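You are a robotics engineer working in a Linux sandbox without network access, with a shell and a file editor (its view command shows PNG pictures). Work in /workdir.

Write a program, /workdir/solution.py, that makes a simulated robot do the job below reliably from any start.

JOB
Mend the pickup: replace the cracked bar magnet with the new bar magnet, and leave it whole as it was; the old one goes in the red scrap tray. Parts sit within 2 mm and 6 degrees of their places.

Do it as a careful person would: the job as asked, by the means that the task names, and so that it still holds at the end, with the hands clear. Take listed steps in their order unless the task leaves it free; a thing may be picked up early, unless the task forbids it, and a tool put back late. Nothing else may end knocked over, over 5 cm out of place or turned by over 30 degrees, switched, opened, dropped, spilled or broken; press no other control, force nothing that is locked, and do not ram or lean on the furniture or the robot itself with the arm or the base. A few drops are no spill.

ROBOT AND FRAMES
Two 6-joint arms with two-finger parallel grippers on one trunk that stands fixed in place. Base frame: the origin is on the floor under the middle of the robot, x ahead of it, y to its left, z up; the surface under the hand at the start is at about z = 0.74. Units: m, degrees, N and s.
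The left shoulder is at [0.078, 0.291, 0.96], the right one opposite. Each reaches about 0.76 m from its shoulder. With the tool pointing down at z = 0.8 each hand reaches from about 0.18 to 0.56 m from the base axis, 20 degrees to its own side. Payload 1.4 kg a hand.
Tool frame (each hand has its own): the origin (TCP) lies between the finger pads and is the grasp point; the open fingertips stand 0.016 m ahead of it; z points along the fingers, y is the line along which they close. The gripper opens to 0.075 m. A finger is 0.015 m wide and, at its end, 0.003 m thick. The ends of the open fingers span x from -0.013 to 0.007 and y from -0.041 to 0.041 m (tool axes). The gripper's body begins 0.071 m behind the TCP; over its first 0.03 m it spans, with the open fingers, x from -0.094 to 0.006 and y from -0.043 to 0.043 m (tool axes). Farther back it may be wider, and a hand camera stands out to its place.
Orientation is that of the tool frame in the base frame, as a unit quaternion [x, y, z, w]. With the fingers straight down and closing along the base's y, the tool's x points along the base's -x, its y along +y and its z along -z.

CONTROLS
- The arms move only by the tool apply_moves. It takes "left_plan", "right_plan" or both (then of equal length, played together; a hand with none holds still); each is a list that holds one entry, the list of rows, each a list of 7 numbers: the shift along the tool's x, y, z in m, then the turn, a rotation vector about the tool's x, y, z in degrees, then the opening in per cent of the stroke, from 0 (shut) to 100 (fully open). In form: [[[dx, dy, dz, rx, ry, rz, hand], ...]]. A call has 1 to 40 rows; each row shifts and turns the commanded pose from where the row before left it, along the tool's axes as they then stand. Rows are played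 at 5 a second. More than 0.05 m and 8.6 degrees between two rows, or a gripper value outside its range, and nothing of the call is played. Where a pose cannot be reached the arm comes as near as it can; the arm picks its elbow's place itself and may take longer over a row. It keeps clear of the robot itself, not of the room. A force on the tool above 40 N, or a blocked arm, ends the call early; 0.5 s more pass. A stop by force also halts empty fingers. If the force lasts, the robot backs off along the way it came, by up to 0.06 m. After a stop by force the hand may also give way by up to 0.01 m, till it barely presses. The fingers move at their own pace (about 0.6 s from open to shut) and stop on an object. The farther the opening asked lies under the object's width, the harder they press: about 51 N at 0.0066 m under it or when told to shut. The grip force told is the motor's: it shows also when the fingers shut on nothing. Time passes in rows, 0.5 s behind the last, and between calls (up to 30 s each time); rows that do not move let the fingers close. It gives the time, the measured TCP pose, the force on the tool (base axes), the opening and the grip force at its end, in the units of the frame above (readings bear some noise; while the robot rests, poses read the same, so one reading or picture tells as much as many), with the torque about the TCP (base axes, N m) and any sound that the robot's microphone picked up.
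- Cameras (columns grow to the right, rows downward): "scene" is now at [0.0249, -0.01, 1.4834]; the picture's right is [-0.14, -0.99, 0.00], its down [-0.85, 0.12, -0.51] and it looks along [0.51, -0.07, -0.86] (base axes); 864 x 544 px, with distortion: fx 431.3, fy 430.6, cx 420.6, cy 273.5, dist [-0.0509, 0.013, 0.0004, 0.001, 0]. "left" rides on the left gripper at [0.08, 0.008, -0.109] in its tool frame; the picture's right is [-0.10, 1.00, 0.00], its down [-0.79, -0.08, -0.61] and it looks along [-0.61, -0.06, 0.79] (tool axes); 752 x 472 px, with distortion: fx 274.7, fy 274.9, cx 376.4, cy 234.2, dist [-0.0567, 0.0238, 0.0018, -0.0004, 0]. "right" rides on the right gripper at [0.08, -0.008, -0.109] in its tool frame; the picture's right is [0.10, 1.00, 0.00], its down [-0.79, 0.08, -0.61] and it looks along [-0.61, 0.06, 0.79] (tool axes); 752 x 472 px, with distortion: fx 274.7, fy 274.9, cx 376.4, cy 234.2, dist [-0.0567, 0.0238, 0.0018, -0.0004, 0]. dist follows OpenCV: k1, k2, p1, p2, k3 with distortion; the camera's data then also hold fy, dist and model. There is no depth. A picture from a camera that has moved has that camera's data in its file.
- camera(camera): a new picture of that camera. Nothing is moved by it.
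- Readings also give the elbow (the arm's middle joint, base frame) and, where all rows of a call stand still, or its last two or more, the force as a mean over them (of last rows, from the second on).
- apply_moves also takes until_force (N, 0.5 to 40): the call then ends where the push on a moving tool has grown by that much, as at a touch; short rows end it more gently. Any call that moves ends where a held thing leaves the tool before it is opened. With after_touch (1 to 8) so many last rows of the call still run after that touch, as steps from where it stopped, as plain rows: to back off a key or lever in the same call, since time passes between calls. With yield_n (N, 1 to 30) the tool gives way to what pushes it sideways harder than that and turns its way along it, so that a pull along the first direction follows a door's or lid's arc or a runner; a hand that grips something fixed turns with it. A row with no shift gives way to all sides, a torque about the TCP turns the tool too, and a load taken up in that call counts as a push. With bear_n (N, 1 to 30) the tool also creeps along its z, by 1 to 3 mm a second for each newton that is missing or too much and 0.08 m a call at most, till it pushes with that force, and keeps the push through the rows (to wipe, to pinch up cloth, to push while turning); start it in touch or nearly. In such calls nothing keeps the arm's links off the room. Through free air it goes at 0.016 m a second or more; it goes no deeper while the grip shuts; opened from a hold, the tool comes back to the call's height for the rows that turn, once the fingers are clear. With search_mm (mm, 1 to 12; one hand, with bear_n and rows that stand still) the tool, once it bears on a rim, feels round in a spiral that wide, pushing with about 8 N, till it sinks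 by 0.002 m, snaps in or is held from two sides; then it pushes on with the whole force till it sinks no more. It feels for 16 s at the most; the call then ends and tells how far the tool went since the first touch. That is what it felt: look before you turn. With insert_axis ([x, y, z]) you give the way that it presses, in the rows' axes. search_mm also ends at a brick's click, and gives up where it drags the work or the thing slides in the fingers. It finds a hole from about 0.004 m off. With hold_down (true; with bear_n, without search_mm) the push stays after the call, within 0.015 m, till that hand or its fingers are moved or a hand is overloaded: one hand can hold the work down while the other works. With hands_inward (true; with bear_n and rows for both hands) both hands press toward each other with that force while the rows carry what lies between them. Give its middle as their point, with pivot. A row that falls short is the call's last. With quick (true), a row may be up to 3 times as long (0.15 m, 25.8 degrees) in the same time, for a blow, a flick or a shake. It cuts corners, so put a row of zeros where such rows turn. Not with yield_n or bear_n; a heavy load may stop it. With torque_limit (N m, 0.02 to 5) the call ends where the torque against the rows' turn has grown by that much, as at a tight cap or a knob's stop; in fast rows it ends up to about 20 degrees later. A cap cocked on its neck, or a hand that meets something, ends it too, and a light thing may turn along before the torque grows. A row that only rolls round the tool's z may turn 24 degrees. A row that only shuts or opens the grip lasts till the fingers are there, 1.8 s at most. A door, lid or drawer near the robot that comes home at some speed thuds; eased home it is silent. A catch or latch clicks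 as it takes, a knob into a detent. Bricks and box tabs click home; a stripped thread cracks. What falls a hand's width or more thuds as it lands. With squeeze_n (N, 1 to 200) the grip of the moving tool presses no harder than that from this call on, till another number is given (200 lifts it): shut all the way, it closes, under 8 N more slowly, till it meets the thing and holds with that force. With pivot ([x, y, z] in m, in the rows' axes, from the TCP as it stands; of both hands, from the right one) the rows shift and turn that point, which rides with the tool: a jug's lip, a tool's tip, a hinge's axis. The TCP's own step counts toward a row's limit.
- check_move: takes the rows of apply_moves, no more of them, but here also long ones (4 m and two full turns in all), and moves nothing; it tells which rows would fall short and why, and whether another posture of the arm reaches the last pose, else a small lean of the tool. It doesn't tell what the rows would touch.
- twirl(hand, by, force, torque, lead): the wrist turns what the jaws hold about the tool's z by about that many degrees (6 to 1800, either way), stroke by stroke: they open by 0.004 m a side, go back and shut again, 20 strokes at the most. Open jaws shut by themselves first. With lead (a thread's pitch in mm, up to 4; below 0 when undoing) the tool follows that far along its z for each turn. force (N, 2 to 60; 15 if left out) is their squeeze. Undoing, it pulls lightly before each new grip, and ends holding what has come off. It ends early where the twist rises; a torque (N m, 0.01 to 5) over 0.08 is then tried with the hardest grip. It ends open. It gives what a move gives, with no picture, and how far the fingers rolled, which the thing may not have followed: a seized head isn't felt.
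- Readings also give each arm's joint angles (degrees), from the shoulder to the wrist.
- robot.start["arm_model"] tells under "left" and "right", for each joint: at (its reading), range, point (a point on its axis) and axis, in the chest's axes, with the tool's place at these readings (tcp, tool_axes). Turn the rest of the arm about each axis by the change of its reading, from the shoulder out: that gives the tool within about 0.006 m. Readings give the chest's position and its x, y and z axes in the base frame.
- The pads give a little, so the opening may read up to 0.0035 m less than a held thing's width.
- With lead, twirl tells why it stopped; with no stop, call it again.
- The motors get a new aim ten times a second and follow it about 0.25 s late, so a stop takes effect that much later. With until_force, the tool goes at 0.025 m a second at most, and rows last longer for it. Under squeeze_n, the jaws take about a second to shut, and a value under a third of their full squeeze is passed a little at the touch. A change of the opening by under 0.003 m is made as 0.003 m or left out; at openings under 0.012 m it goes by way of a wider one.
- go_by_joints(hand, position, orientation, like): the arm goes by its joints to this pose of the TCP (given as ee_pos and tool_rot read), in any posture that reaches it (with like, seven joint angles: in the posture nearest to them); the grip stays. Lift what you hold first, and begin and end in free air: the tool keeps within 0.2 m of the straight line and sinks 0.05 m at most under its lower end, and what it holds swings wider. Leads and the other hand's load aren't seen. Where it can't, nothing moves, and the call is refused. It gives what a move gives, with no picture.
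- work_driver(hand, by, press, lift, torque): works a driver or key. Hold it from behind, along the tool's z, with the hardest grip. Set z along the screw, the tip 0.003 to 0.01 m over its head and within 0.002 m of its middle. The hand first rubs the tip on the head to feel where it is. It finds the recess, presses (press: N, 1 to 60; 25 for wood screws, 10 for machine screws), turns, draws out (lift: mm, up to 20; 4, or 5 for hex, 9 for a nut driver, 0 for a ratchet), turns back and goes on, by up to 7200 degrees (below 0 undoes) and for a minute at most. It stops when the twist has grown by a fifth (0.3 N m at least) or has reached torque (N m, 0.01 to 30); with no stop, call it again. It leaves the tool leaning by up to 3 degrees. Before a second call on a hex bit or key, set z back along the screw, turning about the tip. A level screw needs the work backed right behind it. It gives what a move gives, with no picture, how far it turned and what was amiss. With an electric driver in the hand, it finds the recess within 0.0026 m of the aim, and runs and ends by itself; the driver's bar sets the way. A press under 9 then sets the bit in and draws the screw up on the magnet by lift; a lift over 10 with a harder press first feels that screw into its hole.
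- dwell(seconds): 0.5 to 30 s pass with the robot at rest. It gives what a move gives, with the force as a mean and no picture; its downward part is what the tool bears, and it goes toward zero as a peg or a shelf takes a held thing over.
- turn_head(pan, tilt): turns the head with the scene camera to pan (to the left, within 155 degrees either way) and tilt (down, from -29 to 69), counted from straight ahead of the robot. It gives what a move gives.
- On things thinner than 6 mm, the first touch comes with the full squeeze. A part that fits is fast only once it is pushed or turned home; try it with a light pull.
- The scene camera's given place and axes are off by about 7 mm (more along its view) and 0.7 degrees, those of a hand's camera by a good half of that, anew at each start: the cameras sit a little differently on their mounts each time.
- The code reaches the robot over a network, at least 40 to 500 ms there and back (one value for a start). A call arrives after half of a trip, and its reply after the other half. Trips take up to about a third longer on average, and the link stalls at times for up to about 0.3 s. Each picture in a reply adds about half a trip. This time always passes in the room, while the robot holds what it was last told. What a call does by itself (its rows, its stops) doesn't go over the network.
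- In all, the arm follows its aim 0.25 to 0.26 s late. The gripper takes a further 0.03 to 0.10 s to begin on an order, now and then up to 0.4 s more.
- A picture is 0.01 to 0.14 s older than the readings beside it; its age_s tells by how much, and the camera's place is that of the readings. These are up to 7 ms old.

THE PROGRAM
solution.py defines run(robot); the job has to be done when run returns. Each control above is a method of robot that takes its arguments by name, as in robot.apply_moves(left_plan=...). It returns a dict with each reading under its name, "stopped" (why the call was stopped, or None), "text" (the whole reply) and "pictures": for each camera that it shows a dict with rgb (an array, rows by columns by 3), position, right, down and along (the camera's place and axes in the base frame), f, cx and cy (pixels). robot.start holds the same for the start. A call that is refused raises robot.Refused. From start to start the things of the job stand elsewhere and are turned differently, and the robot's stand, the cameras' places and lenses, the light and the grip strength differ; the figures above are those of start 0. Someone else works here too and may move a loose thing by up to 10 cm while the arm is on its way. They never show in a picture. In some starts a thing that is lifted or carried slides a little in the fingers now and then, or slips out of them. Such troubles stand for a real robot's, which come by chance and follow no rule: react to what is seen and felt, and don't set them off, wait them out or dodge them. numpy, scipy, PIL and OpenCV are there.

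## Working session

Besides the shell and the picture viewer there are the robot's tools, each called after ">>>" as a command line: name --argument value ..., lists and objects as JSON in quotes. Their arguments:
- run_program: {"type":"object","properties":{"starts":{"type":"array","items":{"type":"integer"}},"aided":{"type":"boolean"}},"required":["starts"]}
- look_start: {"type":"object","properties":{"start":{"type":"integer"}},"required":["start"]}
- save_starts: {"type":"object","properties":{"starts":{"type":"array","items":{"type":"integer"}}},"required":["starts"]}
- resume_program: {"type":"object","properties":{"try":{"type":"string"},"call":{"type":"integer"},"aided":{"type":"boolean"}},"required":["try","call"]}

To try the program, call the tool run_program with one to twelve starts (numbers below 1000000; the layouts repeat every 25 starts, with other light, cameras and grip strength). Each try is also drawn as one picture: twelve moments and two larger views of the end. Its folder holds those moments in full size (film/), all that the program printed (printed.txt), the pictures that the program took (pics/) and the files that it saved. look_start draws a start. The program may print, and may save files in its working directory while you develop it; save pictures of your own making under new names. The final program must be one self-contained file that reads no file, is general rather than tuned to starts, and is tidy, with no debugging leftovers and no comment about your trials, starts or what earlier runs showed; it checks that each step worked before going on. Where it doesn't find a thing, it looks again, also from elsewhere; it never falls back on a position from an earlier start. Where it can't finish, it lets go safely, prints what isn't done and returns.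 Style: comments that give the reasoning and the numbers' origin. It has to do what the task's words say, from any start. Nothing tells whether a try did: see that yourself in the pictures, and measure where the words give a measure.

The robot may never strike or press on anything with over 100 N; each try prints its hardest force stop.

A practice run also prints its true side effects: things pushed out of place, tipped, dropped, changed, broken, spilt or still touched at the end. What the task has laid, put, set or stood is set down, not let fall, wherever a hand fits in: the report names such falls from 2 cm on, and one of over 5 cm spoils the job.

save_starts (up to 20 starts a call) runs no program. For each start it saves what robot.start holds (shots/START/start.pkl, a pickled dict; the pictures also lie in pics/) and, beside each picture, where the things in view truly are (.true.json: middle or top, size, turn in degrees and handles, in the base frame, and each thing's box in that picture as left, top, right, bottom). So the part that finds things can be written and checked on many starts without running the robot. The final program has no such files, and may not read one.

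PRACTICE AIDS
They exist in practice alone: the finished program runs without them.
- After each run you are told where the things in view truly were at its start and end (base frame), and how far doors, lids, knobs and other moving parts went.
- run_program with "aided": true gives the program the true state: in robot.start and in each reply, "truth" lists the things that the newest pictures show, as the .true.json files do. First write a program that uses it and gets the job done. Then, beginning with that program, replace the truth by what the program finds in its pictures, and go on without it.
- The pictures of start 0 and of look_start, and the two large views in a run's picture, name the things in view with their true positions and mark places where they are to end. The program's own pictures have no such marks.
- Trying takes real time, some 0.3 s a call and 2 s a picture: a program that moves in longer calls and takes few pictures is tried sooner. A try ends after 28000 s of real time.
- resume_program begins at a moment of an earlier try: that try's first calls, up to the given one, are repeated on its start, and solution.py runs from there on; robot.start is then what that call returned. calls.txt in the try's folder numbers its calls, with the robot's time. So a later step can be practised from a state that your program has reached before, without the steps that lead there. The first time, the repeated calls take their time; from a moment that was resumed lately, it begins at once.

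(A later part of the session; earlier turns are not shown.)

View /workdir/pics/recover5.png

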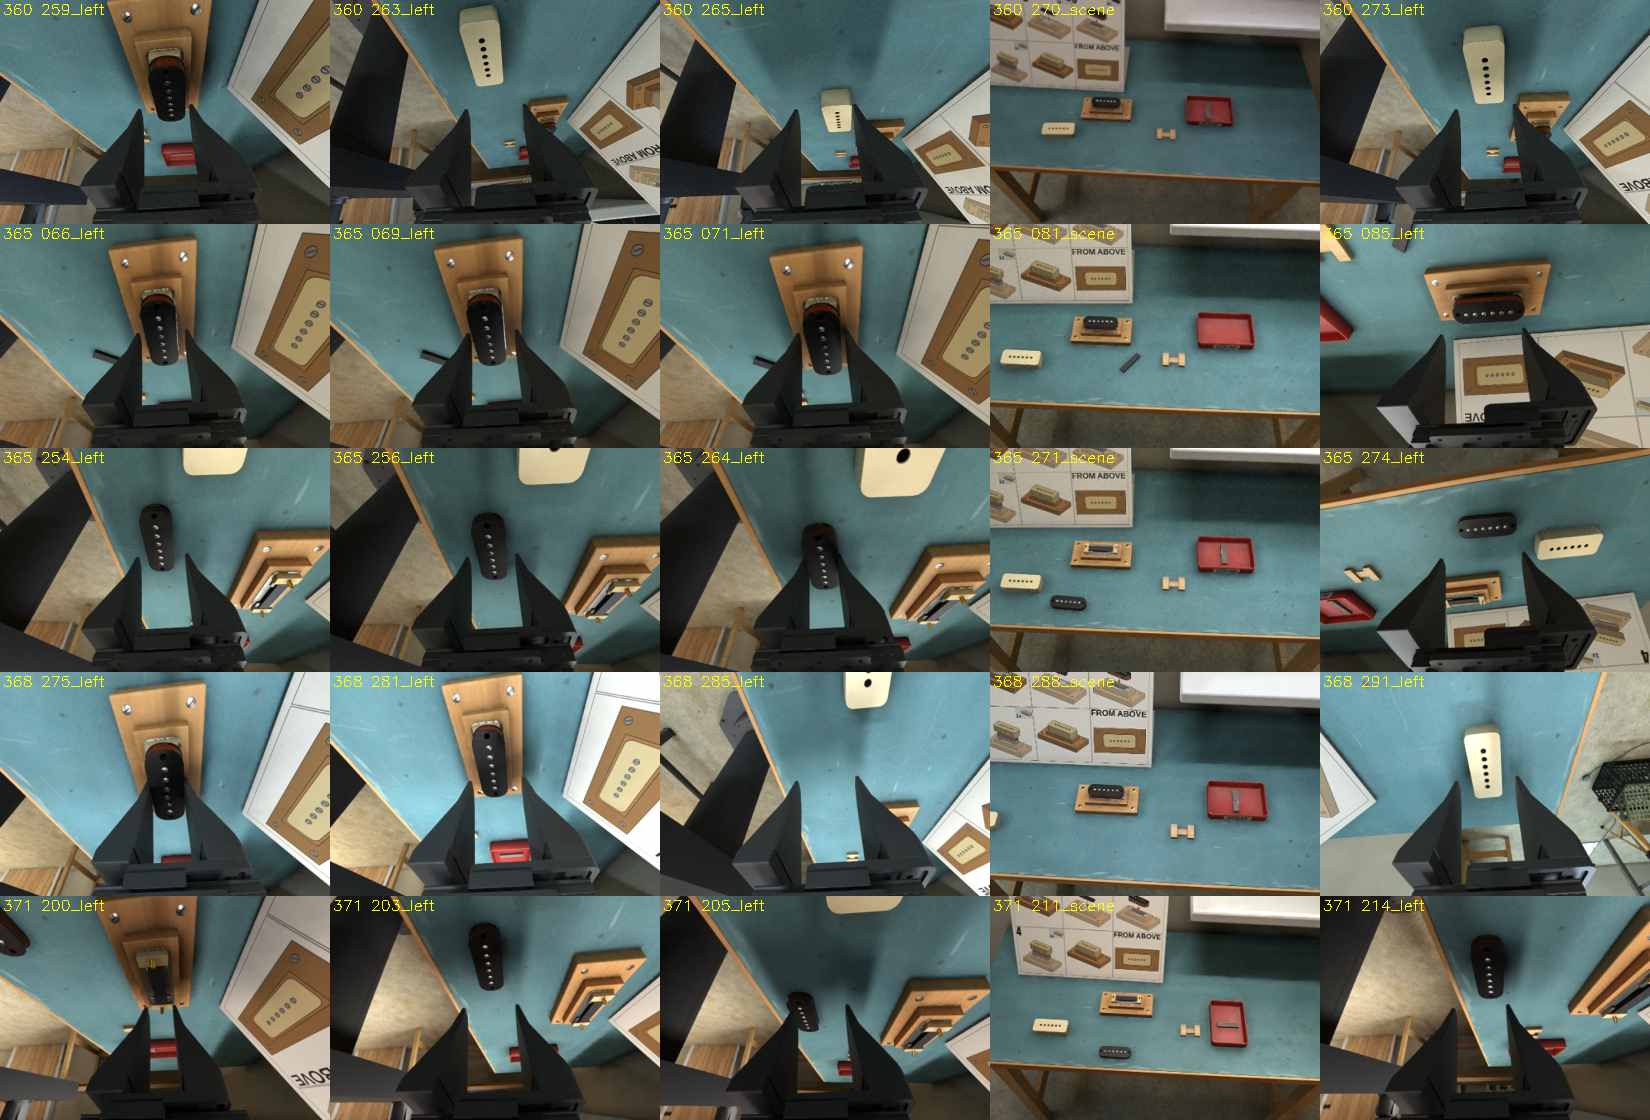

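```bash
cd /workdir && sed -n '60,76p' runs/098_start365/calls.txt; cat runs/098_start365/printed.txt; awk 'length>120' solution.py | wc -l; grep -n -i 'debug\|trial\|start [0-9]\|TODO\|earlier run' solution.py
```

```text
60 98.8 s apply_moves
61 100.0 s apply_moves
62 102.6 s apply_moves
63 109.6 s apply_moves
64 110.7 s turn_head
65 110.7 s camera
66 124.8 s apply_moves
67 125.8 s apply_moves
68 125.8 s camera
69 135.2 s apply_moves
70 141.6 s apply_moves
71 141.7 s camera
72 144.4 s apply_moves
73 144.4 s camera
74 146.5 s apply_moves
75 146.6 s camera
76 148.7 s apply_moves
Done: the new magnet is in the pickup, and the cracked one is in the scrap tray.
0
322:            def misfit(trial):
323:                return ((self.project(trial, points) - found) * normals).sum(1)
```

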